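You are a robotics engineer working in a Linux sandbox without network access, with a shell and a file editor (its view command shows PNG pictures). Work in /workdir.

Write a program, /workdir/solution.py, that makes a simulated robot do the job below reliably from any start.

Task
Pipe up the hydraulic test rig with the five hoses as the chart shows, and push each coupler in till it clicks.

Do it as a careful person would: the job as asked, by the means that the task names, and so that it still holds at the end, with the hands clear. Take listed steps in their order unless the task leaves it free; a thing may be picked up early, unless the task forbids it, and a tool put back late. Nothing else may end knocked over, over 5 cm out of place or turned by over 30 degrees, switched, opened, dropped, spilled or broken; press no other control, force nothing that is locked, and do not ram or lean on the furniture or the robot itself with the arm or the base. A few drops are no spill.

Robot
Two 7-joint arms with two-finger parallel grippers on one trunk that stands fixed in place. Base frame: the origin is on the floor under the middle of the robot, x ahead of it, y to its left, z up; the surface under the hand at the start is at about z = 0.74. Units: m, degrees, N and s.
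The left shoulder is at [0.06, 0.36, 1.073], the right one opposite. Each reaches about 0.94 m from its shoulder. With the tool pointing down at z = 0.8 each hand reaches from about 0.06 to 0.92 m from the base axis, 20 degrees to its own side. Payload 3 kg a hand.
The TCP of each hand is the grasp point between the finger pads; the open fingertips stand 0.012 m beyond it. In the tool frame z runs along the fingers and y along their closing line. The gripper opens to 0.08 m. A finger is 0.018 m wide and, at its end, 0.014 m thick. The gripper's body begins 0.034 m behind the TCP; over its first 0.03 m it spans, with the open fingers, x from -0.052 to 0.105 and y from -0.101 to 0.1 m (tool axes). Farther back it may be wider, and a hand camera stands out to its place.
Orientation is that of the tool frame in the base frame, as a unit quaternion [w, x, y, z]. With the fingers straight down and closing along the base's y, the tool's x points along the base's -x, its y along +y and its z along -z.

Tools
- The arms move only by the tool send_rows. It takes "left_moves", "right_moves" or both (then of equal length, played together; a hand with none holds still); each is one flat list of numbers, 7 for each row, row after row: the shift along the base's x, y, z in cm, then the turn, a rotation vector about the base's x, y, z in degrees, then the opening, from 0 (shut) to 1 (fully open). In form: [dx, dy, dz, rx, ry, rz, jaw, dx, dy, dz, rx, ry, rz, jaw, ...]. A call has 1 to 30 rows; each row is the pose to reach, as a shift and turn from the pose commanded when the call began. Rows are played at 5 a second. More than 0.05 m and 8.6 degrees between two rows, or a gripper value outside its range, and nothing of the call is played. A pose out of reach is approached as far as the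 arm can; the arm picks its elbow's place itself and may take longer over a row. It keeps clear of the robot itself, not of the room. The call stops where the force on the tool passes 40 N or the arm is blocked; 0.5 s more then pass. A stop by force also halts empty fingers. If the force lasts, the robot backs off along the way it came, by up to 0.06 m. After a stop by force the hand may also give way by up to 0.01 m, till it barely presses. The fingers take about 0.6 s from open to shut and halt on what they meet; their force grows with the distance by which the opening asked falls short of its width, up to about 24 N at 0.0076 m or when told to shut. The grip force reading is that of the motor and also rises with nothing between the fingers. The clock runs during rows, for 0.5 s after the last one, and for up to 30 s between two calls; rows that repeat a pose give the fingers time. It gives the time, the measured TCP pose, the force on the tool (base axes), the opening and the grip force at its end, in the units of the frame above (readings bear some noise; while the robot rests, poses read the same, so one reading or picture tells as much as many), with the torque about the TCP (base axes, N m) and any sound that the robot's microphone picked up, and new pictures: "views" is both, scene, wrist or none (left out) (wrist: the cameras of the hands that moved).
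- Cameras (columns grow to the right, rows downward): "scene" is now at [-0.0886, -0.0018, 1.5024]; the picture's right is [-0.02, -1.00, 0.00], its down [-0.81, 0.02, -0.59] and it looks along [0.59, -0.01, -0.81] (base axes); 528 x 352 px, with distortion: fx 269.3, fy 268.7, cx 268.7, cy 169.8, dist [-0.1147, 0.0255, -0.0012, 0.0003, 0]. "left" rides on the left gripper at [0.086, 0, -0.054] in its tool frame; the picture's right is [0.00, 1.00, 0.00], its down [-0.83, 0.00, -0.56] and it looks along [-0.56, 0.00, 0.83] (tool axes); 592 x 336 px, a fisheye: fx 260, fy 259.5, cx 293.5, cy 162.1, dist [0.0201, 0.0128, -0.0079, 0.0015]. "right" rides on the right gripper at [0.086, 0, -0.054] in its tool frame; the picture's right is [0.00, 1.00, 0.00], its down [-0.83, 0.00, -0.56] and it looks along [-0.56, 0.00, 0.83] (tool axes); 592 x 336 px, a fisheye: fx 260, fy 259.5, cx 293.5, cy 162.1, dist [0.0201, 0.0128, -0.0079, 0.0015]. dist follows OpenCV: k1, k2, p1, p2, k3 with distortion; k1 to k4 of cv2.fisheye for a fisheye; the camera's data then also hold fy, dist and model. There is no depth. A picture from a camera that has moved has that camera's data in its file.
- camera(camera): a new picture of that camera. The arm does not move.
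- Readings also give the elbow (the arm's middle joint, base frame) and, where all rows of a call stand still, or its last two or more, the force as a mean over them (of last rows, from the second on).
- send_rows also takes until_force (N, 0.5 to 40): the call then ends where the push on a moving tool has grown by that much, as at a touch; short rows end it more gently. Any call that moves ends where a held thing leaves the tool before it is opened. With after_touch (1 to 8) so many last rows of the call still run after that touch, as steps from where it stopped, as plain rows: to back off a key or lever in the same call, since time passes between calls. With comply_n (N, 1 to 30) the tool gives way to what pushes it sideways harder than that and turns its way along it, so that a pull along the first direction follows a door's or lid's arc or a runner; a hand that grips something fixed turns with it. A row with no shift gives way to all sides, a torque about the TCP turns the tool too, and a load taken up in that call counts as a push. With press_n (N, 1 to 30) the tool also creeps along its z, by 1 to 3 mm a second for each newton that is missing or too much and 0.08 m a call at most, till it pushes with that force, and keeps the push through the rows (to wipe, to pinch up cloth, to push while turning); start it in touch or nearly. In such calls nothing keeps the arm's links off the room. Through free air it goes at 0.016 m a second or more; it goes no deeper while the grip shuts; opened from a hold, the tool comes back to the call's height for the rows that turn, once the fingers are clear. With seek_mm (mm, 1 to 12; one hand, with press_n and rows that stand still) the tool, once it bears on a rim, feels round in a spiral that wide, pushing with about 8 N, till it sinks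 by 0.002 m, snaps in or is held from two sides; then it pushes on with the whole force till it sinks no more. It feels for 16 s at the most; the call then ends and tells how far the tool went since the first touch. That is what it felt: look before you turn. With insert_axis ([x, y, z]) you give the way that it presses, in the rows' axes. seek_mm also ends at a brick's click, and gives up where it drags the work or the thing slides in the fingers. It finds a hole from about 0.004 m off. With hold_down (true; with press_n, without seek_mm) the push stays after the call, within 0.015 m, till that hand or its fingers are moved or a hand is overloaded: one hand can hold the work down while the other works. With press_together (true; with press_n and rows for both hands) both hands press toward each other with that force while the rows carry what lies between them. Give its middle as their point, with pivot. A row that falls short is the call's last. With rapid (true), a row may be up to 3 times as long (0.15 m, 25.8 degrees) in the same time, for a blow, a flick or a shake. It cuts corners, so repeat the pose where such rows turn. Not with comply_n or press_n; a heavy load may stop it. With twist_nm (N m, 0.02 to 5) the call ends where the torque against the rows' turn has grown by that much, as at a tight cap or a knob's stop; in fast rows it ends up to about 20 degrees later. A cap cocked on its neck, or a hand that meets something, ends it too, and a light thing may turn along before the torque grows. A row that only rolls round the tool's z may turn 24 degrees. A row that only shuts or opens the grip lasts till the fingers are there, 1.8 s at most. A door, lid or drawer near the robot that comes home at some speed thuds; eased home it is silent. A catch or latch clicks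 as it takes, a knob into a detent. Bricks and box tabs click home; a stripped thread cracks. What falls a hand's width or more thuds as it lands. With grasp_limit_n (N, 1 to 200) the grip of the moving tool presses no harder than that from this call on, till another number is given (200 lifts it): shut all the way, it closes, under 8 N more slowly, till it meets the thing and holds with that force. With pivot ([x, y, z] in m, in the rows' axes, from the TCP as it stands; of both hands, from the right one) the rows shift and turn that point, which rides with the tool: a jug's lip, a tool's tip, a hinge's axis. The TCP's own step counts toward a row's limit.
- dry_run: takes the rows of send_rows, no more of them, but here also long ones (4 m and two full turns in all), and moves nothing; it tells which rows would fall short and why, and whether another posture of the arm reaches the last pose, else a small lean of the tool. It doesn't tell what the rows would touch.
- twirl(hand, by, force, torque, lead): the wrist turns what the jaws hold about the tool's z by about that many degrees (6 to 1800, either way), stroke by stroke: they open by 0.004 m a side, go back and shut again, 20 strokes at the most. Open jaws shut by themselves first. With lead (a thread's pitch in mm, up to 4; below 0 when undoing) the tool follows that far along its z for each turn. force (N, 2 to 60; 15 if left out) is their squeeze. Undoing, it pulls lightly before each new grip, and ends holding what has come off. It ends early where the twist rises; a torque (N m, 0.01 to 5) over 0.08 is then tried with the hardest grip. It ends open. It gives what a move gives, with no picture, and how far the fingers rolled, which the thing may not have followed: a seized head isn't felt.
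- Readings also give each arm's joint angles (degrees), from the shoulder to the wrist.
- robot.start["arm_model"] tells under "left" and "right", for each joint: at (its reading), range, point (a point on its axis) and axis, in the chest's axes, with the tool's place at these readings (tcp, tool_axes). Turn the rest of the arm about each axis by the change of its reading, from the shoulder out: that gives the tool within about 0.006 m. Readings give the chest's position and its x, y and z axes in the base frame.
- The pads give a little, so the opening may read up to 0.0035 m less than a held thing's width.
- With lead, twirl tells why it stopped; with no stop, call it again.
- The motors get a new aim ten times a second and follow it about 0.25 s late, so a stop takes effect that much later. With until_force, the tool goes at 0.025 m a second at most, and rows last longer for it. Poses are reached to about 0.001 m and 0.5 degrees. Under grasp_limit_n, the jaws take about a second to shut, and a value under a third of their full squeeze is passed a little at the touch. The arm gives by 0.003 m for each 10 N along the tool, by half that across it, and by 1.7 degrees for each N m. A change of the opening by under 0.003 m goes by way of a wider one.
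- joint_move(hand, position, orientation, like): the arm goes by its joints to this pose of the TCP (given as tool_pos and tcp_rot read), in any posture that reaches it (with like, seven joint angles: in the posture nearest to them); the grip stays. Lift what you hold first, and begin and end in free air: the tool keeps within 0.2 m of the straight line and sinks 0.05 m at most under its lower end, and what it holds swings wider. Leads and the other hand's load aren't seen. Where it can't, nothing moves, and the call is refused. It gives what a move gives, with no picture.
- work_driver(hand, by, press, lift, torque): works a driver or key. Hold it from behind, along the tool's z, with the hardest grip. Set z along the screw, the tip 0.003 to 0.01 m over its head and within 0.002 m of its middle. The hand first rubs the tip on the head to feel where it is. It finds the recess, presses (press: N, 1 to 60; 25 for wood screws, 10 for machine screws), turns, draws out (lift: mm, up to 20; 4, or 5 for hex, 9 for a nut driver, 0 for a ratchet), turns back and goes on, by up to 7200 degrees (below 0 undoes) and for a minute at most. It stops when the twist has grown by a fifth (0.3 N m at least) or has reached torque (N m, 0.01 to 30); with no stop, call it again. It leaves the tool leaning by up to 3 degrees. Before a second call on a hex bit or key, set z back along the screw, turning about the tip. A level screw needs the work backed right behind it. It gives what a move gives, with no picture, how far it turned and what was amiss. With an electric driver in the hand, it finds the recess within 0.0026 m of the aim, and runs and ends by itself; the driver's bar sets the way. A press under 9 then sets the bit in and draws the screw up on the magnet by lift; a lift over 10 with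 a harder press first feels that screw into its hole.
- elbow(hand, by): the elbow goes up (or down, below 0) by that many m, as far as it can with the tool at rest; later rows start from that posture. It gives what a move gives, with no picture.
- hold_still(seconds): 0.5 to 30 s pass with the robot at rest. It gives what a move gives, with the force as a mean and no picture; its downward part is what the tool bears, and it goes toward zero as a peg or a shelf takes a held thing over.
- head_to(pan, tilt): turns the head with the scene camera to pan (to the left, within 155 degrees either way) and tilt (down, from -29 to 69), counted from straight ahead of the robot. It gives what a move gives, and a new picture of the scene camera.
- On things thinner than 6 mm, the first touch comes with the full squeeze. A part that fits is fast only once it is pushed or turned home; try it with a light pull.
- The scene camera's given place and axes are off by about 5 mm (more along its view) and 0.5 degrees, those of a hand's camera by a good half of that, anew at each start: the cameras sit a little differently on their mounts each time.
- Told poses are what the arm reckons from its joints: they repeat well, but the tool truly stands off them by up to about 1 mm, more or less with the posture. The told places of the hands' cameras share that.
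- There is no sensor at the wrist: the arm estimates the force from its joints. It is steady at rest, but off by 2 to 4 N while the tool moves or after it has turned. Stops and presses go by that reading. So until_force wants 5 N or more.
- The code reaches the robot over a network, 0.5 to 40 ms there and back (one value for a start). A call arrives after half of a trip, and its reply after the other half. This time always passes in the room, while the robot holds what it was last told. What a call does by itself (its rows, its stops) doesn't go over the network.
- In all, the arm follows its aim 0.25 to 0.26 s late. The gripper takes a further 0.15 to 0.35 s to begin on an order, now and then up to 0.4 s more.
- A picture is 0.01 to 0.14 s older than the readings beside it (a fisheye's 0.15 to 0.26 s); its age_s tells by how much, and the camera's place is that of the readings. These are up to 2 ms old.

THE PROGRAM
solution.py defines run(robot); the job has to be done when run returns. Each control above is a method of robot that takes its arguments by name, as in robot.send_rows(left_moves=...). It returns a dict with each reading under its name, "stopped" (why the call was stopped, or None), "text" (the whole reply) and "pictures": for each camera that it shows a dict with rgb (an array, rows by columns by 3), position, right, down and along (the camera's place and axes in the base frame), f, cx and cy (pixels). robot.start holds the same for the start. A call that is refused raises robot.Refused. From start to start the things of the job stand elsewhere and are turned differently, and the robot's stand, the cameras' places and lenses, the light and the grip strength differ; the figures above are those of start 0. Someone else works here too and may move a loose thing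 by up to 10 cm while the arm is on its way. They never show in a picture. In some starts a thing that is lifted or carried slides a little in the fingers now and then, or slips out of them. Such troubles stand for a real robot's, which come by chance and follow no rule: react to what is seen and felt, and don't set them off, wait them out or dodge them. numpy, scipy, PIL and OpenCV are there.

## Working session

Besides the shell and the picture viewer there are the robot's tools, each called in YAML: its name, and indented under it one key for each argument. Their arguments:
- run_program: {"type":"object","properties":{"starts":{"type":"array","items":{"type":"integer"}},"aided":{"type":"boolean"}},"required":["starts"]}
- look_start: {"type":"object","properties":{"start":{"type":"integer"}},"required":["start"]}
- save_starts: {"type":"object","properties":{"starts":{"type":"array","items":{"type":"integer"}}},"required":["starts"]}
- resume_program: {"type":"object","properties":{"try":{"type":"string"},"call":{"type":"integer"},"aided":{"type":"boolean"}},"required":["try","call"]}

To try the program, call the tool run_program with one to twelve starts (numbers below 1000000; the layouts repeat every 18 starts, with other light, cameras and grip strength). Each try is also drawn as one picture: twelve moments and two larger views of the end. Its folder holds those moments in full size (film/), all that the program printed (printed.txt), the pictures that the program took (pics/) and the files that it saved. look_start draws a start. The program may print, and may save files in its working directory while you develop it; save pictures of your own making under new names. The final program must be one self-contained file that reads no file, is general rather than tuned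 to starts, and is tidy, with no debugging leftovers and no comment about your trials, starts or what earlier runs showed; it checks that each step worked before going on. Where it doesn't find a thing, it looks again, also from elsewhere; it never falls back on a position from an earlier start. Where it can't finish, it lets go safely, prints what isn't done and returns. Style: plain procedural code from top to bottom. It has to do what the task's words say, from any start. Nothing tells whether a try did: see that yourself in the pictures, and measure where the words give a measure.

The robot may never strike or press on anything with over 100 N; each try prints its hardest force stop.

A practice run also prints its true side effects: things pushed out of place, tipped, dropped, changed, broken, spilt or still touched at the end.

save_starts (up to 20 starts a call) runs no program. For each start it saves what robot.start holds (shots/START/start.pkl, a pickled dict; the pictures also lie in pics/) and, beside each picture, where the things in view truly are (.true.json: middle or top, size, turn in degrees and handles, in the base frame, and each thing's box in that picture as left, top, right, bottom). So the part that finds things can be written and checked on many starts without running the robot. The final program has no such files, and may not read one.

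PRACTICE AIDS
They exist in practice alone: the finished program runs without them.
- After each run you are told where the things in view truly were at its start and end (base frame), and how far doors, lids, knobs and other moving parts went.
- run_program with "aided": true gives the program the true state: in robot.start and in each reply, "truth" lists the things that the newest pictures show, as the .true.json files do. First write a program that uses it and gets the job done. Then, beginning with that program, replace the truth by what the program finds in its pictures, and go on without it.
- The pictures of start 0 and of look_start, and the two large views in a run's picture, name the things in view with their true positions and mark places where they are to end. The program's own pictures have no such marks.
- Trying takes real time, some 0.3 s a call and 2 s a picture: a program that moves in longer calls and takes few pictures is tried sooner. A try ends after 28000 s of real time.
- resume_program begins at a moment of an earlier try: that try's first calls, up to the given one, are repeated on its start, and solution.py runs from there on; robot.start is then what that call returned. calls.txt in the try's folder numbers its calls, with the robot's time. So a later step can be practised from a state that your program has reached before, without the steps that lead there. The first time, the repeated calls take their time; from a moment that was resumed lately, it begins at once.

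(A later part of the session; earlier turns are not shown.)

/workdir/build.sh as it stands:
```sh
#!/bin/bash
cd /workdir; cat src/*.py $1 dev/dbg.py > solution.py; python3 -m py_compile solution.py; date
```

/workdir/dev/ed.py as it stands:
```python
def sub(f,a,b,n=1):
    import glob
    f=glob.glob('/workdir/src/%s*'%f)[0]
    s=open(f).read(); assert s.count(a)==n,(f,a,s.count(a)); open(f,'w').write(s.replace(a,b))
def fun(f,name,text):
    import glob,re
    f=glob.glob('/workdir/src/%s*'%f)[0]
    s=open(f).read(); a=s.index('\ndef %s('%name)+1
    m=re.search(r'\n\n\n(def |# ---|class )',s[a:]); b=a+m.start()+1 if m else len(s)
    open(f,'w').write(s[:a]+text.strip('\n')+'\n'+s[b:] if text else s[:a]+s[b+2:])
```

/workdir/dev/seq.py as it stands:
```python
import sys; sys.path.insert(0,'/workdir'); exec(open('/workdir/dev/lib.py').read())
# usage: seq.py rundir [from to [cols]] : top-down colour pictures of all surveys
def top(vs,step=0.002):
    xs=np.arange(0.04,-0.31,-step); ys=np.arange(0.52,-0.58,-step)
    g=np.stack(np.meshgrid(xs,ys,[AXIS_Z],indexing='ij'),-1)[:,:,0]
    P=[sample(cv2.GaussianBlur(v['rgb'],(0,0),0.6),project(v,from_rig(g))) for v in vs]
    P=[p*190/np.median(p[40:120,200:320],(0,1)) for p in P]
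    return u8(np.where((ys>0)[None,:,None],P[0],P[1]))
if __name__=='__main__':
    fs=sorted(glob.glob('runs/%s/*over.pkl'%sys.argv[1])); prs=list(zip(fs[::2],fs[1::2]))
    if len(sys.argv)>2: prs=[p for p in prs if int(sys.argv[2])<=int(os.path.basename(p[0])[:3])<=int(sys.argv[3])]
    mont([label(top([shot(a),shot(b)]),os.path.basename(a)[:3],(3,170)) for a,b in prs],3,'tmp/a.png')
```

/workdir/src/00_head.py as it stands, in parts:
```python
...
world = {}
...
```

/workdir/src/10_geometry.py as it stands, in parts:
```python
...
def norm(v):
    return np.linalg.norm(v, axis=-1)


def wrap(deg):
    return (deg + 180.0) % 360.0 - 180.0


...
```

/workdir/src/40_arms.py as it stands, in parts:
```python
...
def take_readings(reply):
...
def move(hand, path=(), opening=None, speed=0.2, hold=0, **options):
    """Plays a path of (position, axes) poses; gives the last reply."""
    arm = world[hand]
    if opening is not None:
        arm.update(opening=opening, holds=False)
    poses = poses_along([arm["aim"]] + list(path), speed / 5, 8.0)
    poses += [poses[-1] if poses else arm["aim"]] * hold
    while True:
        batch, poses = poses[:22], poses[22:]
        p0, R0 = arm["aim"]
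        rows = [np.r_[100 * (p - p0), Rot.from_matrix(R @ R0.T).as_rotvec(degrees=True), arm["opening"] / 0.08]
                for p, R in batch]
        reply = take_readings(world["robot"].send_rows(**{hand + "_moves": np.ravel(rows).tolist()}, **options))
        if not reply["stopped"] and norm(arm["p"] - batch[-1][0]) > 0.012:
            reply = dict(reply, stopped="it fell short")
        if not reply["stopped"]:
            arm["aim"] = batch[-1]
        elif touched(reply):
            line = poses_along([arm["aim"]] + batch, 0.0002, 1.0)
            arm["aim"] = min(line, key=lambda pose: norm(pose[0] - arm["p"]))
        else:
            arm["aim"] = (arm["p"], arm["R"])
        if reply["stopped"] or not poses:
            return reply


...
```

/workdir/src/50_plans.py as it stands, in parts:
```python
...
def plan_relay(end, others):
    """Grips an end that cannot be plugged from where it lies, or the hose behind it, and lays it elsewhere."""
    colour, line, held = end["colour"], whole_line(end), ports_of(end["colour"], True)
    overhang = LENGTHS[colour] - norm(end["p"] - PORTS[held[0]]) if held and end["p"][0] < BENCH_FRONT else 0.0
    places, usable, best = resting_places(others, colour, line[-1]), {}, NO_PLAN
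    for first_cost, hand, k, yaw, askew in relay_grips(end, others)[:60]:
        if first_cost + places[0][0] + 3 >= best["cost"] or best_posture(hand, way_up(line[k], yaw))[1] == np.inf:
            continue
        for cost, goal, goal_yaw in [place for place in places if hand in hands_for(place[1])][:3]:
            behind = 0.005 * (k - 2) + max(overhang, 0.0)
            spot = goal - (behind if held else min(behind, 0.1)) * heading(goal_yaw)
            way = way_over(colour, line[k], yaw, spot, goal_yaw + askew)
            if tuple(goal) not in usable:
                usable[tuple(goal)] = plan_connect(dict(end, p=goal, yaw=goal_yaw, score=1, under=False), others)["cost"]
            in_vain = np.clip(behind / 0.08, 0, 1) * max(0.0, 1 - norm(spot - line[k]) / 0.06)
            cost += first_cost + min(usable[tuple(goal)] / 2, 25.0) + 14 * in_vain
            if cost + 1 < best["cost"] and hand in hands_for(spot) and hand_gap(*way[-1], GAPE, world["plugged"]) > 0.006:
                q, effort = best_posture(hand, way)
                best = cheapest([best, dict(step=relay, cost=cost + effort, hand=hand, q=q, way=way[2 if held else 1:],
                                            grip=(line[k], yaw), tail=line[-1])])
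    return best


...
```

View /workdir/runs/024_start48/film.png

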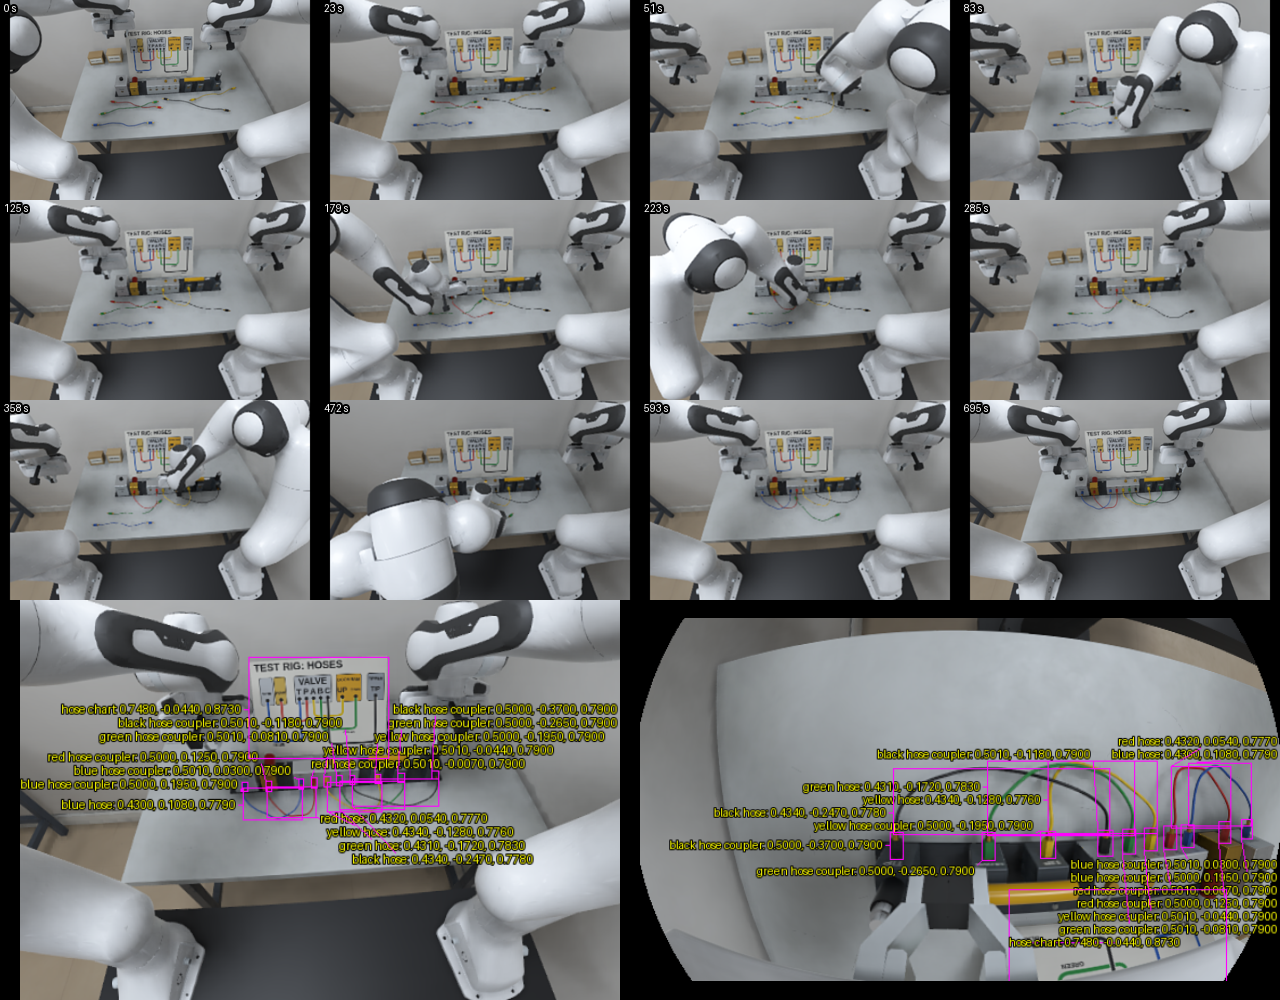

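```bash
cd /workdir && grep -n "heard: thud" runs/02[34]*/log.txt | cut -c1-330; awk '/PLAN 52/,/PLAN 58/' runs/024_start48/log.txt | cut -c1-190 | grep -v "joint\|pic"; python3 dev/seq.py runs/024_start48 39 58
```

```text
runs/023_start37/log.txt:243:[270 c168]    . send_ r [-158.4, -123.8, 150.2] F [-0.1, 1.3, -1.0] w 0.0 27.1 q 3 7 32 144 10 24 -57 STOP stopped in row 9 (right hand): the held thing left the tool; the commanded pose is now the measured one heard: thud
runs/024_start50/log.txt:226:[255 c140]    . send_ l [-153.4, 57.7, 159.1] F [0.9, -0.5, -0.9] w 0.0 26.3 q 24 5 21 145 9 22 -39 STOP stopped in row 10 (left hand): the held thing left the tool; the commanded pose is now the measured one heard: thud
[523 c268] PLAN 52 relay left green [-0.162 -0.142] at -162,-142,-54 far [-0.063  0.034] cost 10.1
[533 c271]    . send_ l [-164.6, -138.8, 29.9] F [-1.1, 1.2, -0.6] w 0.033 0.0 q 57 37 5 119 0 13 7 
[535 c272]    . send_ l [-164.5, -138.1, 14.6] F [0.9, -0.2, 1.5] w 0.033 0.0 q 63 39 -1 118 -3 13 11 
[537 c273]    . send_ l [-164.5, -138.1, 14.7] F [0.6, 0.1, 1.2] w 0.0138 23.5 q 63 39 -1 118 -3 13 11 
[540 c274]    . send_ l [-161.6, -135.2, 29.1] F [-0.5, 0.5, -0.1] w 0.0138 23.8 q 51 38 10 119 -2 13 -10 
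[541 c275]    . send_ l [-161.5, -134.9, 16.8] F [-0.3, 0.6, 0.2] w 0.0138 24.3 q 51 40 10 119 -2 12 -10 
[542 c276]    . send_ l [-161.5, -134.9, 16.8] F [0.6, 0.9, 0.1] w 0.0248 0.1 q 51 40 10 119 -2 12 -10 
[544 c277]    . send_ l [-160.9, -135.0, 143.8] F [1.1, -1.7, -1.5] w 0.0248 0.0 q 44 23 16 122 2 25 -11 
[548 c279]    . send_ l [-79.9, 259.6, 259.7] F [2.6, -1.4, 1.4] w 0.0 19.2 q 22 -8 -3 137 7 73 15 
[550 c282] ENDS gre(-32,38,-12)2.6 gre(-160,-140,-66)2.3
[550 c282]   option green relay [-0.032  0.038] -12.0 left None cost 11.7
[550 c282]   option green relay [-0.16 -0.14] -66.0 right None cost 10.1
[550 c282] PLAN 54 relay right green [-0.16 -0.14] at -159,-140,-65 far [-0.056  0.044] cost 10.1
[565 c286]    . send_ r [-161.4, -135.9, 29.8] F [3.2, -0.1, 1.2] w 0.033 0.1 q 107 33 -54 156 56 23 66 
[567 c287]    . send_ r [-162.1, -135.6, 14.5] F [-0.6, 0.1, -0.9] w 0.033 0.1 q 99 33 -44 155 67 15 58 
[568 c288]    . send_ r [-162.0, -135.6, 14.5] F [-0.4, -0.2, -0.9] w 0.0138 24.3 q 99 33 -44 155 67 15 58 
[571 c289]    . send_ r [-161.8, -175.4, 29.1] F [-0.8, 0.7, -0.3] w 0.0124 23.6 q 99 28 -50 160 54 17 66 
[572 c290]    . send_ r [-161.9, -175.0, 17.2] F [1.0, -0.2, -0.3] w 0.0124 24.3 q 94 30 -45 158 58 16 63 
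[574 c291]    . send_ r [-161.9, -175.0, 17.2] F [0.6, -0.1, -0.5] w 0.0253 0.1 q 94 30 -45 159 58 16 63 
[575 c292]    . send_ r [-161.8, -175.2, 144.5] F [0.6, -0.9, -0.4] w 0.0253 0.0 q 144 34 -104 161 32 47 76 
[583 c295]    . send_ r [-80.4, -259.8, 260.2] F [-0.4, -1.5, -1.8] w 0.0 17.9 q 6 -12 1 140 3 74 6 
[585 c298] ENDS gre(-163,-182,-69)2.2 gre(-33,41,9)1.7
[585 c298]   option green relay [-0.163 -0.182] -69.0 left None cost 14.3
[585 c298]   option green relay [-0.033  0.041] 9.0 left None cost 11.3
[585 c298]   option green rake [-0.033  0.041] 9.0 right None cost 19.5
[585 c298] PLAN 56 relay left green [-0.033  0.041] at -106,1,32 far [-0.174 -0.159] cost 11.3
[598 c301]    . send_ l [-110.7, -0.8, 29.7] F [3.8, -3.0, -0.7] w 0.033 0.1 q 99 41 -41 128 39 25 61 
[600 c302]    . send_ l [-110.5, -0.2, 14.8] F [-0.4, -1.2, 0.5] w 0.033 0.1 q 97 43 -39 127 40 24 60 
[602 c303]    . send_ l [-110.5, -1.1, 14.8] F [0.0, 0.4, 0.9] w 0.0028 23.8 q 97 43 -39 127 40 24 60 
[605 c304]    . send_ l [-215.3, 15.3, 28.7] F [0.1, -0.6, 1.8] w 0.0028 24.2 q 116 38 -48 137 50 32 96 
[606 c305]    . send_ l [-215.5, 15.1, 17.8] F [0.0, 0.4, 0.8] w 0.0028 23.5 q 114 39 -46 136 52 31 95 
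[608 c306]    . send_ l [-215.5, 15.1, 17.8] F [-0.2, -0.1, -0.5] w 0.0248 0.0 q 114 39 -46 136 52 31 95 
[610 c307]    . send_ l [-215.5, 15.5, 144.0] F [-1.3, -1.2, -0.6] w 0.0248 0.2 q 138 23 -75 142 31 41 108 
[616 c309]    . send_ l [-80.0, 259.8, 260.6] F [-1.1, 1.5, 0.6] w 0.0 19.2 q 18 -8 0 137 7 73 15 
[617 c312] ENDS gre(-182,98,63)2.5 gre(-174,-181,-45)2.3
[617 c312]   option green connect [-0.182  0.098] 63.0 right 8 cost 2.8
[617 c312]   option green connect [-0.174 -0.181] -45.0 right 8 cost 6.7
[617 c312] PLAN 58 connect right green [-0.182  0.098] DOWN far [-0.16   0.001] cost 2.8Traceback (most recent call last):
  File "/workdir/dev/seq.py", line 12, in <module>
    mont([label(top([shot(a),shot(b)]),os.path.basename(a)[:3],(3,170)) for a,b in prs],3,'tmp/a.png')
    ~~~~^^^^^^^^^^^^^^^^^^^^^^^^^^^^^^^^^^^^^^^^^^^^^^^^^^^^^^^^^^^^^^^^^^^^^^^^^^^^^^^^^^^^^^^^^^^^^^
  File "/workdir/tools_mont.py", line 4, in mont
    h=max(i.shape[0] for i in ims);w=max(i.shape[1] for i in ims)
ValueError: max() iterable argument is empty
```

View /workdir/tmp/a.png

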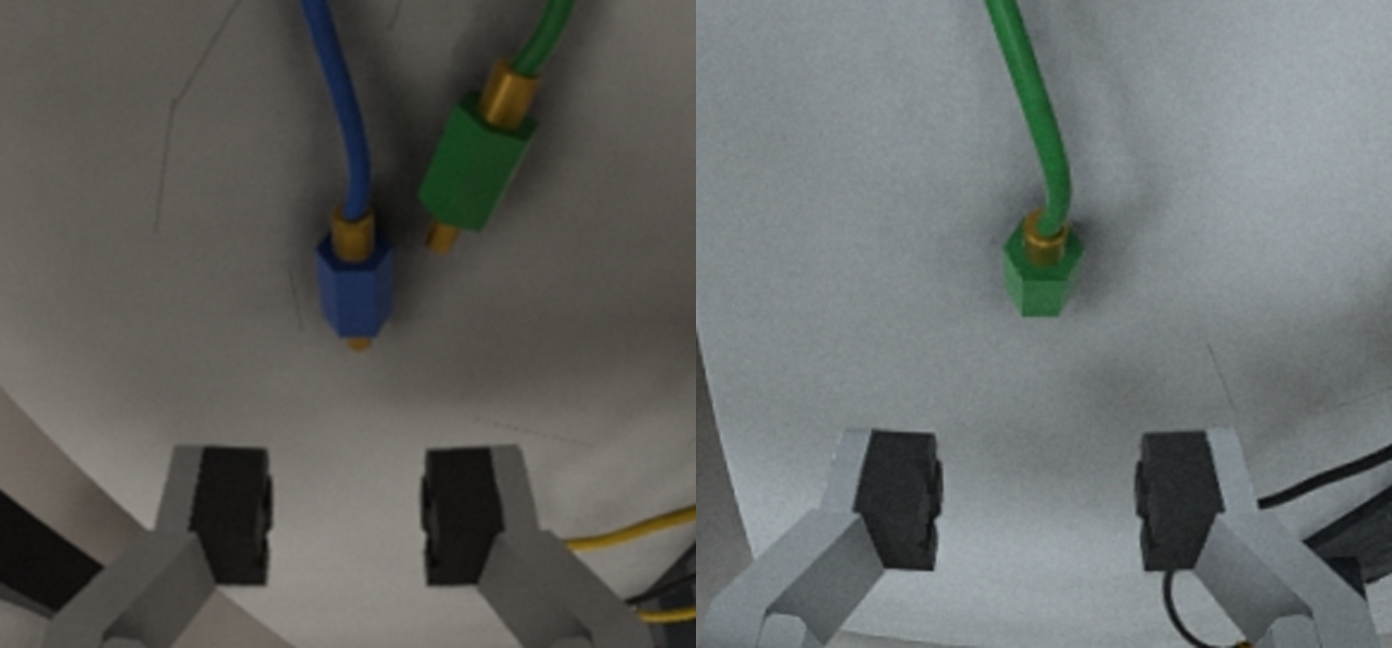

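```bash
cd /workdir && cat dev/seq.py; python3 dev/seq.py 024_start48 9 20
```

```text
import sys; sys.path.insert(0,'/workdir'); exec(open('/workdir/dev/lib.py').read())
# usage: seq.py rundir [from to [cols]] : top-down colour pictures of all surveys
def top(vs,step=0.002):
    xs=np.arange(0.04,-0.31,-step); ys=np.arange(0.52,-0.58,-step)
    g=np.stack(np.meshgrid(xs,ys,[AXIS_Z],indexing='ij'),-1)[:,:,0]
    P=[sample(cv2.GaussianBlur(v['rgb'],(0,0),0.6),project(v,from_rig(g))) for v in vs]
    P=[p*190/np.median(p[40:120,200:320],(0,1)) for p in P]
    return u8(np.where((ys>0)[None,:,None],P[0],P[1]))
if __name__=='__main__':
    fs=sorted(glob.glob('runs/%s/*over.pkl'%sys.argv[1])); prs=list(zip(fs[::2],fs[1::2]))
    if len(sys.argv)>2: prs=[p for p in prs if int(sys.argv[2])<=int(os.path.basename(p[0])[:3])<=int(sys.argv[3])]
    mont([label(top([shot(a),shot(b)]),os.path.basename(a)[:3],(3,170)) for a,b in prs],3,'tmp/a.png')
```

```bash
cd /workdir && python3 dev/seq.py 024_start48 39 58
```

```text
(no output)
```

View /workdir/tmp/a.png

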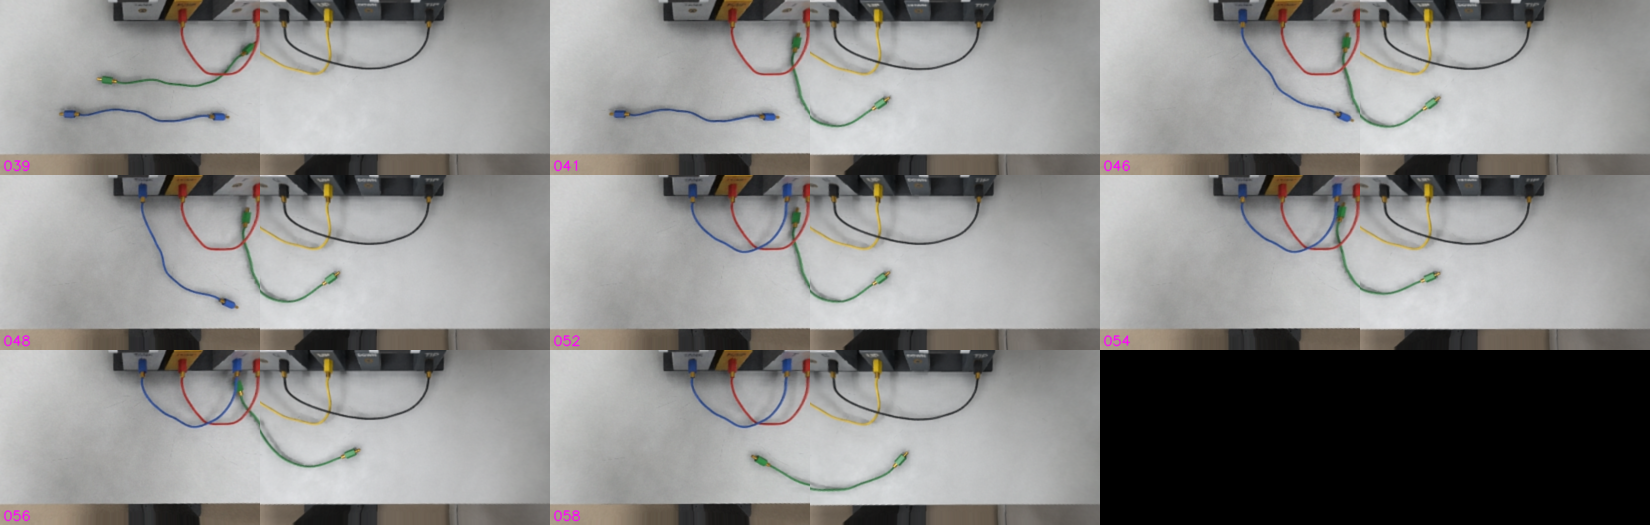

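```bash
cd /workdir && cat > tmp/e.py <<'E'
exec(open('dev/ed.py').read())
sub('50','''            in_vain = np.clip(behind / 0.08, 0, 1) * max(0.0, 1 - norm(spot - line[k]) / 0.06)
''','''            unturned = max(behind / 0.08, 1 - abs(wrap(goal_yaw + askew - yaw)) / 60)
            in_vain = np.clip(unturned, 0, 1) * max(0.0, 1 - norm(spot - line[k]) / 0.06)
''')
sub('40','''        reply = take_readings(world["robot"].send_rows(**{hand + "_moves": np.ravel(rows).tolist()}, **options))
''','''        try:
            reply = take_readings(world["robot"].send_rows(**{hand + "_moves": np.ravel(rows).tolist()}, **options))
        except world["robot"].Refused as refusal:
            return dict(stopped=f"refused: {refusal}", text="")
''')
E
python3 tmp/e.py; ./build.sh; grep -h "left the tool" runs/0[12]*/log.txt | grep send_ | sed -E 's/ F .*STOP stopped in/ /; s/; the comm[^:]*one//' | cut -c1-150
```

```text
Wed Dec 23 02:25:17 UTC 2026
[184 c106]    . send_ r [-146.4, 14.7, 105.1]  row 11 (right hand): the held thing left the tool
[119 c74]    . send_ r [-193.1, -161.9, 149.7]  row 8 (right hand): the held thing left the tool heard: thud
[270 c159]    . send_ r [-158.0, 19.9, 88.9]  row 9 (right hand): the held thing left the tool
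[132 c78]    . send_ r [-114.3, 92.1, 152.0]  row 10 (right hand): the held thing left the tool heard: thud
[120 c75]    . send_ r [-165.4, -13.0, 138.4]  row 7 (right hand): the held thing left the tool
[38 c29]    . send_ l [-239.0, 24.7, 153.4]  row 7 (left hand): the held thing left the tool
[73 c45]    . send_ l [-107.8, 195.1, 117.7]  row 10 (left hand): the held thing left the tool heard: thud
[555 c296]    . send_ r [-152.7, 4.2, 132.8]  row 7 (right hand): the held thing left the tool
[324 c188]    . send_ l [-244.7, 39.1, 134.7]  row 7 (left hand): the held thing left the tool
[227 c124]    . send_ l [-212.6, 79.5, 75.7]  row 8 (left hand): the held thing left the tool
[288 c159]    . send_ r [-178.2, 173.8, 149.9]  row 9 (right hand): the held thing left the tool
[194 c123]    . send_ l [-142.2, 39.5, 87.0]  row 8 (left hand): the held thing left the tool
[270 c168]    . send_ r [-158.4, -123.8, 150.2]  row 9 (right hand): the held thing left the tool heard: thud
[227 c133]    . send_ r [-139.0, -291.2, 130.1]  row 7 (right hand): the held thing left the tool
[49 c35]    . send_ l [-24.1, 238.7, 63.6]  row 4 (left hand): the held thing left the tool
[255 c140]    . send_ l [-153.4, 57.7, 159.1]  row 10 (left hand): the held thing left the tool heard: thud
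```

run_program:
  starts: [54,55,56,57,58,59,60,61,62,63,64,65]

```text
start 54: the program ran to its end; ended at 585 s after 302 calls; force stops 0; side effects: none; picture: runs/025_start54/film.png
truly, at the start (base frame, m): blue hose middle [0.301, 0.231, 0.744]; blue hose coupler middle [0.307, 0.381, 0.746], turned 51.0 degrees; blue hose coupler middle [0.295, 0.081, 0.746], turned 55.0 degrees; red hose middle [0.456, 0.225, 0.749]; red hose coupler middle [0.451, 0.366, 0.746], turned 53.0 degrees; red hose coupler middle [0.465, 0.086, 0.746], turned -51.0 degrees; yellow hose middle [0.413, -0.227, 0.744]; yellow hose coupler middle [0.378, -0.086, 0.746], turned 74.0 degrees; yellow hose coupler middle [0.447, -0.368, 0.746], turned 65.0 degrees; green hose middle [0.483, 0.307, 0.744]; green hose coupler middle [0.511, 0.459, 0.746], turned 35.0 degrees; green hose coupler middle [0.454, 0.155, 0.746], turned -17.0 degrees; black hose middle [0.302, -0.221, 0.744]; black hose coupler middle [0.332, -0.044, 0.746], turned 52.0 degrees; black hose coupler middle [0.271, -0.398, 0.746], turned 86.0 degrees; hose chart middle [0.761, 0.026, 0.873], turned -96.0 degrees
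truly, at the end (base frame, m): blue hose middle [0.429, 0.208, 0.781]; blue hose coupler middle [0.5, 0.13, 0.79], turned -29.0 degrees; blue hose coupler middle [0.501, 0.295, 0.79], turned 79.0 degrees; red hose middle [0.431, 0.155, 0.78]; red hose coupler middle [0.501, 0.093, 0.79], turned 89.0 degrees; red hose coupler middle [0.5, 0.225, 0.79], turned 96.0 degrees; yellow hose middle [0.433, -0.028, 0.777]; yellow hose coupler middle [0.501, -0.095, 0.79], turned -89.0 degrees; yellow hose coupler middle [0.501, 0.056, 0.79], turned -140.0 degrees; green hose middle [0.432, -0.08, 0.781]; green hose coupler middle [0.501, -0.165, 0.79], turned -90.0 degrees; green hose coupler middle [0.501, 0.019, 0.79], turned 90.0 degrees; black hose middle [0.434, -0.146, 0.776]; black hose coupler middle [0.501, -0.27, 0.79], turned 89.0 degrees; black hose coupler middle [0.501, -0.018, 0.79], turned 90.0 degrees; hose chart middle [0.761, 0.026, 0.873], turned -96.0 degrees
All ten couplers are in.

start 55: the program ran to its end; ended at 537 s after 298 calls; force stops 0; side effects: none; picture: runs/025_start55/film.png
truly, at the start (base frame, m): blue hose middle [0.415, 0.152, 0.744]; blue hose coupler middle [0.438, 0.301, 0.746], turned 44.0 degrees; blue hose coupler middle [0.393, 0.004, 0.746], turned 49.0 degrees; red hose middle [0.616, 0.316, 0.747]; red hose coupler middle [0.675, 0.444, 0.746], turned 5.0 degrees; red hose coupler middle [0.577, 0.183, 0.746], turned 119.0 degrees; yellow hose middle [0.509, -0.212, 0.745]; yellow hose coupler middle [0.431, -0.093, 0.746], turned 18.0 degrees; yellow hose coupler middle [0.556, -0.349, 0.746], turned 169.0 degrees; green hose middle [0.538, 0.246, 0.744]; green hose coupler middle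 [0.53, 0.4, 0.746], turned 51.0 degrees; green hose coupler middle [0.546, 0.091, 0.746], turned 89.0 degrees; black hose middle [0.493, -0.168, 0.744]; black hose coupler middle [0.503, 0.011, 0.746], turned 67.0 degrees; black hose coupler middle [0.48, -0.348, 0.746], turned 82.0 degrees
truly, at the end (base frame, m): blue hose middle [0.532, 0.207, 0.774]; blue hose coupler middle [0.6, 0.13, 0.789], turned -86.0 degrees; blue hose coupler middle [0.6, 0.295, 0.79], turned 98.0 degrees; red hose middle [0.53, 0.158, 0.775]; red hose coupler middle [0.6, 0.225, 0.79], turned 11.0 degrees; red hose coupler middle [0.6, 0.093, 0.789], turned -128.0 degrees; yellow hose middle [0.532, -0.027, 0.781]; yellow hose coupler middle [0.601, -0.095, 0.79], turned 90.0 degrees; yellow hose coupler middle [0.601, 0.056, 0.79], turned 90.0 degrees; green hose middle [0.532, -0.08, 0.782]; green hose coupler middle [0.6, -0.165, 0.79], turned 168.0 degrees; green hose coupler middle [0.601, 0.019, 0.79], turned 89.0 degrees; black hose middle [0.533, -0.147, 0.78]; black hose coupler middle [0.601, -0.018, 0.79], turned -89.0 degrees; black hose coupler middle [0.6, -0.27, 0.79], turned -91.0 degrees
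All ten couplers are in.

start 56: the program ran to its end; ended at 513 s after 295 calls; force stops 0; side effects: none; picture: runs/025_start56/film.png
truly, at the start (base frame, m): blue hose middle [0.435, 0.142, 0.744]; blue hose coupler middle [0.455, 0.291, 0.746], turned 41.0 degrees; blue hose coupler middle [0.424, -0.006, 0.746], turned 60.0 degrees; red hose middle [0.616, 0.225, 0.744]; red hose coupler middle [0.623, 0.365, 0.746], turned 40.0 degrees; red hose coupler middle [0.609, 0.086, 0.746], turned 53.0 degrees; yellow hose middle [0.479, -0.058, 0.744]; yellow hose coupler middle [0.449, 0.085, 0.746], turned 89.0 degrees; yellow hose coupler middle [0.523, -0.196, 0.746], turned 120.0 degrees; green hose middle [0.604, 0.348, 0.744]; green hose coupler middle [0.615, 0.503, 0.746], turned 44.0 degrees; green hose coupler middle [0.593, 0.194, 0.746], turned 82.0 degrees; black hose middle [0.576, -0.119, 0.744]; black hose coupler middle [0.54, 0.057, 0.746], turned 73.0 degrees; black hose coupler middle [0.611, -0.296, 0.746], turned 107.0 degrees
truly, at the end (base frame, m): blue hose middle [0.581, 0.258, 0.776]; blue hose coupler middle [0.65, 0.18, 0.79], turned 58.0 degrees; blue hose coupler middle [0.65, 0.345, 0.79], turned 101.0 degrees; red hose middle [0.581, 0.204, 0.778]; red hose coupler middle [0.65, 0.143, 0.79], turned 89.0 degrees; red hose coupler middle [0.65, 0.275, 0.79], turned 89.0 degrees; yellow hose middle [0.582, 0.023, 0.779]; yellow hose coupler middle [0.651, 0.106, 0.79], turned 90.0 degrees; yellow hose coupler middle [0.65, -0.045, 0.79], turned 116.0 degrees; green hose middle [0.582, -0.03, 0.781]; green hose coupler middle [0.65, -0.115, 0.79], turned 86.0 degrees; green hose coupler middle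 [0.65, 0.069, 0.79], turned 90.0 degrees; black hose middle [0.583, -0.095, 0.776]; black hose coupler middle [0.651, 0.032, 0.79], turned -71.0 degrees; black hose coupler middle [0.651, -0.22, 0.79], turned -90.0 degrees; hose chart middle [0.942, 0.002, 0.873], turned -87.0 degrees
All ten couplers are in.

start 57: the program ran to its end; ended at 573 s after 334 calls; force stops 0; side effects: none; picture: runs/025_start57/film.png
truly, at the start (base frame, m): blue hose middle [0.556, 0.169, 0.744]; blue hose coupler middle [0.533, 0.318, 0.746], turned 67.0 degrees; blue hose coupler middle [0.581, 0.021, 0.746], turned 61.0 degrees; red hose middle [0.661, 0.253, 0.744]; red hose coupler middle [0.643, 0.392, 0.746], turned 51.0 degrees; red hose coupler middle [0.679, 0.114, 0.746], turned 64.0 degrees; yellow hose middle [0.533, -0.043, 0.744]; yellow hose coupler middle [0.516, 0.101, 0.746], turned 67.0 degrees; yellow hose coupler middle [0.551, -0.187, 0.746], turned 59.0 degrees; green hose middle [0.56, 0.265, 0.744]; green hose coupler middle [0.523, 0.416, 0.746], turned 65.0 degrees; green hose coupler middle [0.596, 0.114, 0.746], turned 94.0 degrees; black hose middle [0.571, -0.227, 0.744]; black hose coupler middle [0.578, -0.047, 0.746], turned 63.0 degrees; black hose coupler middle [0.564, -0.407, 0.746], turned 94.0 degrees
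truly, at the end (base frame, m): blue hose middle [0.631, 0.256, 0.779]; blue hose coupler middle [0.701, 0.18, 0.79], turned -91.0 degrees; blue hose coupler middle [0.701, 0.345, 0.79], turned -90.0 degrees; red hose middle [0.631, 0.203, 0.776]; red hose coupler middle [0.699, 0.275, 0.79], turned 89.0 degrees; red hose coupler middle [0.701, 0.143, 0.79], turned -96.0 degrees; yellow hose middle [0.633, 0.022, 0.777]; yellow hose coupler middle [0.7, -0.045, 0.79], turned -87.0 degrees; yellow hose coupler middle [0.701, 0.106, 0.79], turned -9.0 degrees; green hose middle [0.632, -0.029, 0.783]; green hose coupler middle [0.701, 0.069, 0.79], turned -91.0 degrees; green hose coupler middle [0.701, -0.115, 0.79], turned -91.0 degrees; black hose middle [0.633, -0.097, 0.777]; black hose coupler middle [0.701, 0.032, 0.79], turned -53.0 degrees; black hose coupler middle [0.701, -0.22, 0.79], turned -113.0 degrees; hose chart middle [0.989, 0.006, 0.873], turned -80.0 degrees
Trying anew: the fingers missed the green hose
Trying anew: the fingers missed the green hose
Trying anew: the fingers missed the green hose
All ten couplers are in.

start 58: the program ran to its end; ended at 626 s after 330 calls; force stops 0; side effects: none; picture: runs/025_start58/film.png
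truly, at the start (base frame, m): blue hose middle [0.379, 0.343, 0.744]; blue hose coupler middle [0.4, 0.491, 0.746], turned 7.0 degrees; blue hose coupler middle [0.357, 0.195, 0.746], turned 138.0 degrees; red hose middle [0.525, 0.261, 0.744]; red hose coupler middle [0.528, 0.401, 0.746], turned 42.0 degrees; red hose coupler middle [0.523, 0.121, 0.746], turned 55.0 degrees; yellow hose middle [0.517, -0.086, 0.744]; yellow hose coupler middle [0.5, 0.058, 0.746], turned 67.0 degrees; yellow hose coupler middle [0.534, -0.23, 0.746], turned 58.0 degrees; green hose middle [0.391, 0.222, 0.744]; green hose coupler middle [0.335, 0.363, 0.747], turned -55.0 degrees; green hose coupler middle [0.419, 0.069, 0.746], turned 26.0 degrees; black hose middle [0.424, -0.178, 0.744]; black hose coupler middle [0.422, 0.002, 0.746], turned 63.0 degrees; black hose coupler middle [0.426, -0.358, 0.746], turned 96.0 degrees; hose chart middle [0.816, 0.067, 0.873], turned -92.0 degrees
truly, at the end (base frame, m): blue hose middle [0.481, 0.259, 0.777]; blue hose coupler middle [0.55, 0.18, 0.79], turned 90.0 degrees; blue hose coupler middle [0.55, 0.345, 0.789], turned 94.0 degrees; red hose middle [0.483, 0.203, 0.775]; red hose coupler middle [0.55, 0.143, 0.79], turned 23.0 degrees; red hose coupler middle [0.551, 0.275, 0.79], turned -101.0 degrees; yellow hose middle [0.482, 0.024, 0.781]; yellow hose coupler middle [0.551, 0.106, 0.79], turned -90.0 degrees; yellow hose coupler middle [0.55, -0.045, 0.79], turned -89.0 degrees; green hose middle [0.483, -0.029, 0.775]; green hose coupler middle [0.551, 0.069, 0.79], turned -74.0 degrees; green hose coupler middle [0.55, -0.115, 0.79], turned 134.0 degrees; black hose middle [0.483, -0.098, 0.778]; black hose coupler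 middle [0.55, 0.032, 0.79], turned -90.0 degrees; black hose coupler middle [0.55, -0.22, 0.79], turned -90.0 degrees; hose chart middle [0.816, 0.067, 0.873], turned -92.0 degrees
All ten couplers are in.

start 59: the program ran to its end; ended at 538 s after 305 calls; force stops 0; side effects: none; picture: runs/025_start59/film.png
truly, at the start (base frame, m): blue hose middle [0.406, 0.181, 0.744]; blue hose coupler middle [0.407, 0.331, 0.746], turned 53.0 degrees; blue hose coupler middle [0.406, 0.031, 0.746], turned 57.0 degrees; red hose middle [0.547, 0.216, 0.744]; red hose coupler middle [0.516, 0.353, 0.746], turned 104.0 degrees; red hose coupler middle [0.578, 0.078, 0.746], turned 116.0 degrees; yellow hose middle [0.566, -0.158, 0.744]; yellow hose coupler middle [0.557, -0.013, 0.746], turned 64.0 degrees; yellow hose coupler middle [0.575, -0.302, 0.746], turned 55.0 degrees; green hose middle [0.547, 0.201, 0.745]; green hose coupler middle [0.587, 0.349, 0.746], turned 151.0 degrees; green hose coupler middle [0.485, 0.059, 0.746], turned -22.0 degrees; black hose middle [0.456, -0.288, 0.744]; black hose coupler middle [0.43, -0.11, 0.746], turned 70.0 degrees; black hose coupler middle [0.482, -0.467, 0.746], turned 104.0 degrees; hose chart middle [0.886, -0.106, 0.873], turned -80.0 degrees
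truly, at the end (base frame, m): blue hose middle [0.533, 0.157, 0.773]; blue hose coupler middle [0.6, 0.08, 0.79], turned 12.0 degrees; blue hose coupler middle [0.601, 0.245, 0.79], turned 97.0 degrees; red hose middle [0.532, 0.104, 0.774]; red hose coupler middle [0.6, 0.175, 0.789], turned 87.0 degrees; red hose coupler middle [0.601, 0.043, 0.79], turned 158.0 degrees; yellow hose middle [0.532, -0.078, 0.781]; yellow hose coupler middle [0.601, 0.006, 0.79], turned 143.0 degrees; yellow hose coupler middle [0.6, -0.145, 0.79], turned 90.0 degrees; green hose middle [0.532, -0.13, 0.78]; green hose coupler middle [0.601, -0.031, 0.79], turned -91.0 degrees; green hose coupler middle [0.6, -0.215, 0.79], turned 57.0 degrees; black hose middle [0.532, -0.198, 0.782]; black hose coupler middle [0.601, -0.068, 0.791], turned -93.0 degrees; black hose coupler middle [0.6, -0.32, 0.79], turned -84.0 degrees; hose chart middle [0.886, -0.106, 0.873], turned -80.0 degrees
All ten couplers are in.

start 60: the program ran to its end; ended at 609 s after 340 calls; force stops 0; side effects: none; picture: runs/025_start60/film.png
truly, at the start (base frame, m): blue hose middle [0.416, 0.248, 0.744]; blue hose coupler middle [0.414, 0.398, 0.746], turned 54.0 degrees; blue hose coupler middle [0.417, 0.098, 0.746], turned 58.0 degrees; red hose middle [0.647, 0.291, 0.746]; red hose coupler middle [0.711, 0.417, 0.746], turned -31.0 degrees; red hose coupler middle [0.607, 0.157, 0.746], turned 125.0 degrees; yellow hose middle [0.558, -0.122, 0.744]; yellow hose coupler middle [0.608, 0.014, 0.746], turned 40.0 degrees; yellow hose coupler middle [0.509, -0.258, 0.746], turned 31.0 degrees; green hose middle [0.507, 0.219, 0.744]; green hose coupler middle [0.486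, 0.373, 0.746], turned 56.0 degrees; green hose coupler middle [0.529, 0.066, 0.746], turned 94.0 degrees; black hose middle [0.466, -0.232, 0.744]; black hose coupler middle [0.433, -0.055, 0.746], turned 72.0 degrees; black hose coupler middle [0.498, -0.409, 0.746], turned 106.0 degrees; hose chart middle [0.908, -0.11, 0.873], turned -96.0 degrees
truly, at the end (base frame, m): blue hose middle [0.58, 0.214, 0.78]; blue hose coupler middle [0.65, 0.13, 0.79], turned 91.0 degrees; blue hose coupler middle [0.65, 0.295, 0.789], turned 90.0 degrees; red hose middle [0.579, 0.155, 0.788]; red hose coupler middle [0.649, 0.225, 0.79], turned 90.0 degrees; red hose coupler middle [0.65, 0.093, 0.79], turned 90.0 degrees; yellow hose middle [0.584, -0.028, 0.777]; yellow hose coupler middle [0.65, 0.056, 0.79], turned -92.0 degrees; yellow hose coupler middle [0.651, -0.095, 0.79], turned 82.0 degrees; green hose middle [0.582, -0.073, 0.783]; green hose coupler middle [0.651, 0.019, 0.79], turned 90.0 degrees; green hose coupler middle [0.65, -0.165, 0.791], turned 91.0 degrees; black hose middle [0.583, -0.148, 0.779]; black hose coupler middle [0.651, -0.018, 0.789], turned -89.0 degrees; black hose coupler middle [0.651, -0.27, 0.79], turned -89.0 degrees; hose chart middle [0.908, -0.11, 0.873], turned -96.0 degrees
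Trying anew: the right hand: stopped in row 9 (right hand): the held thing left the tool
Trying anew: the blue coupler has slid in the fingers
All ten couplers are in.

start 61: the program ran to its end; ended at 478 s after 269 calls; force stops 0; side effects: none; picture: runs/025_start61/film.png
truly, at the start (base frame, m): blue hose middle [0.418, 0.336, 0.744]; blue hose coupler middle [0.401, 0.485, 0.746], turned 60.0 degrees; blue hose coupler middle [0.436, 0.187, 0.746], turned 64.0 degrees; red hose middle [0.545, 0.254, 0.744]; red hose coupler middle [0.539, 0.394, 0.746], turned 45.0 degrees; red hose coupler middle [0.55, 0.114, 0.746], turned 58.0 degrees; yellow hose middle [0.535, -0.163, 0.744]; yellow hose coupler middle [0.574, -0.023, 0.746], turned 120.0 degrees; yellow hose coupler middle [0.496, -0.302, 0.747], turned 40.0 degrees; green hose middle [0.489, 0.174, 0.744]; green hose coupler middle [0.495, 0.329, 0.746], turned 46.0 degrees; green hose coupler middle [0.484, 0.02, 0.746], turned 84.0 degrees; black hose middle [0.462, -0.22, 0.743]; black hose coupler middle [0.399, -0.051, 0.746], turned 92.0 degrees; black hose coupler middle [0.525, -0.389, 0.747], turned 115.0 degrees; hose chart middle [0.86, 0.016, 0.873], turned -92.0 degrees
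truly, at the end (base frame, m): blue hose middle [0.531, 0.256, 0.778]; blue hose coupler middle [0.6, 0.18, 0.791], turned -92.0 degrees; blue hose coupler middle [0.6, 0.345, 0.79], turned 94.0 degrees; red hose middle [0.531, 0.203, 0.776]; red hose coupler middle [0.6, 0.275, 0.79], turned 66.0 degrees; red hose coupler middle [0.6, 0.143, 0.79], turned -124.0 degrees; yellow hose middle [0.532, 0.023, 0.78]; yellow hose coupler middle [0.601, 0.106, 0.79], turned -46.0 degrees; yellow hose coupler middle [0.599, -0.045, 0.79], turned 120.0 degrees; green hose middle [0.534, -0.029, 0.776]; green hose coupler middle [0.601, 0.069, 0.79], turned -92.0 degrees; green hose coupler middle [0.6, -0.115, 0.79], turned -105.0 degrees; black hose middle [0.533, -0.097, 0.777]; black hose coupler middle [0.6, -0.22, 0.79], turned 90.0 degrees; black hose coupler middle [0.601, 0.032, 0.79], turned 90.0 degrees; hose chart middle [0.86, 0.016, 0.873], turned -92.0 degrees
All ten couplers are in.

start 62: the program ran to its end; ended at 679 s after 381 calls; force stops 0; side effects: none; picture: runs/025_start62/film.png
truly, at the start (base frame, m): blue hose middle [0.362, 0.321, 0.744]; blue hose coupler middle [0.361, 0.471, 0.746], turned 53.0 degrees; blue hose coupler middle [0.363, 0.171, 0.746], turned 58.0 degrees; red hose middle [0.501, 0.283, 0.744]; red hose coupler middle [0.505, 0.423, 0.746], turned -41.0 degrees; red hose coupler middle [0.496, 0.143, 0.746], turned 44.0 degrees; yellow hose middle [0.479, -0.176, 0.744]; yellow hose coupler middle [0.475, -0.031, 0.746], turned 62.0 degrees; yellow hose coupler middle [0.483, -0.321, 0.746], turned 53.0 degrees; green hose middle [0.507, 0.383, 0.744]; green hose coupler middle [0.502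, 0.538, 0.746], turned 65.0 degrees; green hose coupler middle [0.513, 0.229, 0.747], turned -84.0 degrees; black hose middle [0.37, -0.072, 0.744]; black hose coupler middle [0.347, 0.106, 0.746], turned 69.0 degrees; black hose coupler middle [0.393, -0.251, 0.746], turned 103.0 degrees; hose chart middle [0.821, -0.03, 0.873], turned -86.0 degrees
truly, at the end (base frame, m): blue hose middle [0.481, 0.257, 0.777]; blue hose coupler middle [0.551, 0.18, 0.79], turned 135.0 degrees; blue hose coupler middle [0.551, 0.345, 0.79], turned -49.0 degrees; red hose middle [0.481, 0.218, 0.785]; red hose coupler middle [0.551, 0.275, 0.79], turned -5.0 degrees; red hose coupler middle [0.551, 0.143, 0.79], turned 131.0 degrees; yellow hose middle [0.483, 0.022, 0.777]; yellow hose coupler middle [0.551, 0.106, 0.79], turned 146.0 degrees; yellow hose coupler middle [0.55, -0.045, 0.79], turned -71.0 degrees; green hose middle [0.483, -0.024, 0.781]; green hose coupler middle [0.551, 0.069, 0.791], turned 90.0 degrees; green hose coupler middle [0.551, -0.115, 0.79], turned 90.0 degrees; black hose middle [0.485, -0.098, 0.775]; black hose coupler middle [0.551, -0.22, 0.79], turned 91.0 degrees; black hose coupler middle [0.551, 0.032, 0.79], turned 89.0 degrees; hose chart middle [0.821, -0.03, 0.873], turned -86.0 degrees
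Trying anew: the green coupler does not lie where it did
Trying anew: the green coupler does not lie where it did
Trying anew: the green coupler does not lie where it did
Trying anew: the green coupler does not lie where it did
Trying anew: the green coupler does not lie where it did
All ten couplers are in.

start 63: the program ran to its end; ended at 539 s after 311 calls; force stops 0; side effects: none; picture: runs/025_start63/film.png
truly, at the start (base frame, m): blue hose middle [0.424, 0.201, 0.744]; blue hose coupler middle [0.42, 0.351, 0.746], turned 55.0 degrees; blue hose coupler middle [0.428, 0.051, 0.746], turned 59.0 degrees; red hose middle [0.592, 0.252, 0.744]; red hose coupler middle [0.658, 0.377, 0.746], turned 27.0 degrees; red hose coupler middle [0.549, 0.119, 0.746], turned 67.0 degrees; yellow hose middle [0.536, -0.251, 0.744]; yellow hose coupler middle [0.54, -0.106, 0.746], turned 59.0 degrees; yellow hose coupler middle [0.531, -0.396, 0.746], turned 50.0 degrees; green hose middle [0.466, 0.082, 0.744]; green hose coupler middle [0.449, 0.236, 0.746], turned 54.0 degrees; green hose coupler middle [0.482, -0.072, 0.746], turned 92.0 degrees; black hose middle [0.503, -0.341, 0.744]; black hose coupler middle [0.472, -0.163, 0.746], turned 75.0 degrees; black hose coupler middle [0.533, -0.518, 0.746], turned 105.0 degrees
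truly, at the end (base frame, m): blue hose middle [0.531, 0.158, 0.778]; blue hose coupler middle [0.601, 0.245, 0.79], turned -89.0 degrees; blue hose coupler middle [0.6, 0.08, 0.79], turned -89.0 degrees; red hose middle [0.531, 0.11, 0.778]; red hose coupler middle [0.6, 0.175, 0.79], turned -104.0 degrees; red hose coupler middle [0.601, 0.043, 0.79], turned -45.0 degrees; yellow hose middle [0.531, -0.077, 0.782]; yellow hose coupler middle [0.601, 0.006, 0.791], turned -93.0 degrees; yellow hose coupler middle [0.6, -0.145, 0.789], turned -94.0 degrees; green hose middle [0.534, -0.129, 0.775]; green hose coupler middle [0.601, -0.031, 0.79], turned 134.0 degrees; green hose coupler middle [0.6, -0.215, 0.79], turned 21.0 degrees; black hose middle [0.534, -0.198, 0.778]; black hose coupler middle [0.601, -0.068, 0.79], turned -152.0 degrees; black hose coupler middle [0.6, -0.32, 0.79], turned -92.0 degrees; hose chart middle [0.882, 0.039, 0.873], turned -91.0 degrees
All ten couplers are in.

start 64: the program ran to its end; ended at 527 s after 299 calls; force stops 0; side effects: none; picture: runs/025_start64/film.png
truly, at the start (base frame, m): blue hose middle [0.439, 0.352, 0.744]; blue hose coupler middle [0.446, 0.502, 0.746], turned 51.0 degrees; blue hose coupler middle [0.432, 0.202, 0.746], turned 55.0 degrees; red hose middle [0.555, 0.224, 0.744]; red hose coupler middle [0.535, 0.363, 0.746], turned 51.0 degrees; red hose coupler middle [0.575, 0.086, 0.746], turned 65.0 degrees; yellow hose middle [0.604, -0.214, 0.744]; yellow hose coupler middle [0.577, -0.072, 0.746], turned 71.0 degrees; yellow hose coupler middle [0.631, -0.356, 0.746], turned 62.0 degrees; green hose middle [0.58, 0.374, 0.744]; green hose coupler middle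 [0.586, 0.529, 0.746], turned 46.0 degrees; green hose coupler middle [0.573, 0.219, 0.746], turned 83.0 degrees; black hose middle [0.426, -0.017, 0.744]; black hose coupler middle [0.372, 0.155, 0.746], turned 79.0 degrees; black hose coupler middle [0.479, -0.189, 0.746], turned 113.0 degrees; hose chart middle [0.886, 0.018, 0.873], turned -98.0 degrees
truly, at the end (base frame, m): blue hose middle [0.531, 0.257, 0.776]; blue hose coupler middle [0.601, 0.345, 0.79], turned -69.0 degrees; blue hose coupler middle [0.601, 0.18, 0.79], turned -92.0 degrees; red hose middle [0.531, 0.202, 0.778]; red hose coupler middle [0.6, 0.143, 0.79], turned -50.0 degrees; red hose coupler middle [0.601, 0.275, 0.79], turned -87.0 degrees; yellow hose middle [0.532, 0.022, 0.78]; yellow hose coupler middle [0.601, 0.106, 0.79], turned -89.0 degrees; yellow hose coupler middle [0.601, -0.045, 0.79], turned 86.0 degrees; green hose middle [0.532, -0.029, 0.779]; green hose coupler middle [0.6, -0.115, 0.79], turned -140.0 degrees; green hose coupler middle [0.601, 0.069, 0.79], turned 47.0 degrees; black hose middle [0.534, -0.098, 0.777]; black hose coupler middle [0.6, -0.22, 0.79], turned 87.0 degrees; black hose coupler middle [0.601, 0.032, 0.79], turned 90.0 degrees; hose chart middle [0.886, 0.018, 0.873], turned -98.0 degrees
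All ten couplers are in.

start 65: the program ran to its end; ended at 509 s after 275 calls; force stops 0; side effects: none; picture: runs/025_start65/film.png
truly, at the start (base frame, m): blue hose middle [0.573, 0.388, 0.744]; blue hose coupler middle [0.549, 0.536, 0.746], turned 82.0 degrees; blue hose coupler middle [0.597, 0.24, 0.746], turned 115.0 degrees; red hose middle [0.494, 0.227, 0.744]; red hose coupler middle [0.569, 0.346, 0.751], turned 12.0 degrees; red hose coupler middle [0.432, 0.102, 0.746], turned 101.0 degrees; yellow hose middle [0.603, -0.142, 0.744]; yellow hose coupler middle [0.567, -0.002, 0.746], turned 75.0 degrees; yellow hose coupler middle [0.639, -0.282, 0.746], turned 66.0 degrees; green hose middle [0.527, 0.276, 0.745]; green hose coupler middle [0.543, 0.43, 0.746], turned 150.0 degrees; green hose coupler middle [0.507, 0.121, 0.746], turned -29.0 degrees; black hose middle [0.573, -0.062, 0.744]; black hose coupler middle [0.602, 0.115, 0.746], turned 56.0 degrees; black hose coupler middle [0.542, -0.24, 0.746], turned 86.0 degrees
truly, at the end (base frame, m): blue hose middle [0.583, 0.256, 0.775]; blue hose coupler middle [0.65, 0.18, 0.79], turned -95.0 degrees; blue hose coupler middle [0.651, 0.345, 0.79], turned -23.0 degrees; red hose middle [0.582, 0.202, 0.778]; red hose coupler middle [0.65, 0.143, 0.791], turned -94.0 degrees; red hose coupler middle [0.65, 0.275, 0.79], turned -105.0 degrees; yellow hose middle [0.582, 0.023, 0.782]; yellow hose coupler middle [0.651, 0.106, 0.79], turned -164.0 degrees; yellow hose coupler middle [0.65, -0.045, 0.79], turned 9.0 degrees; green hose middle [0.582, -0.027, 0.779]; green hose coupler middle [0.65, 0.069, 0.79], turned -90.0 degrees; green hose coupler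 middle [0.65, -0.115, 0.79], turned -90.0 degrees; black hose middle [0.583, -0.097, 0.779]; black hose coupler middle [0.651, 0.032, 0.79], turned -90.0 degrees; black hose coupler middle [0.651, -0.22, 0.79], turned -90.0 degrees; hose chart middle [0.955, 0.014, 0.873], turned -90.0 degrees
All ten couplers are in.
```

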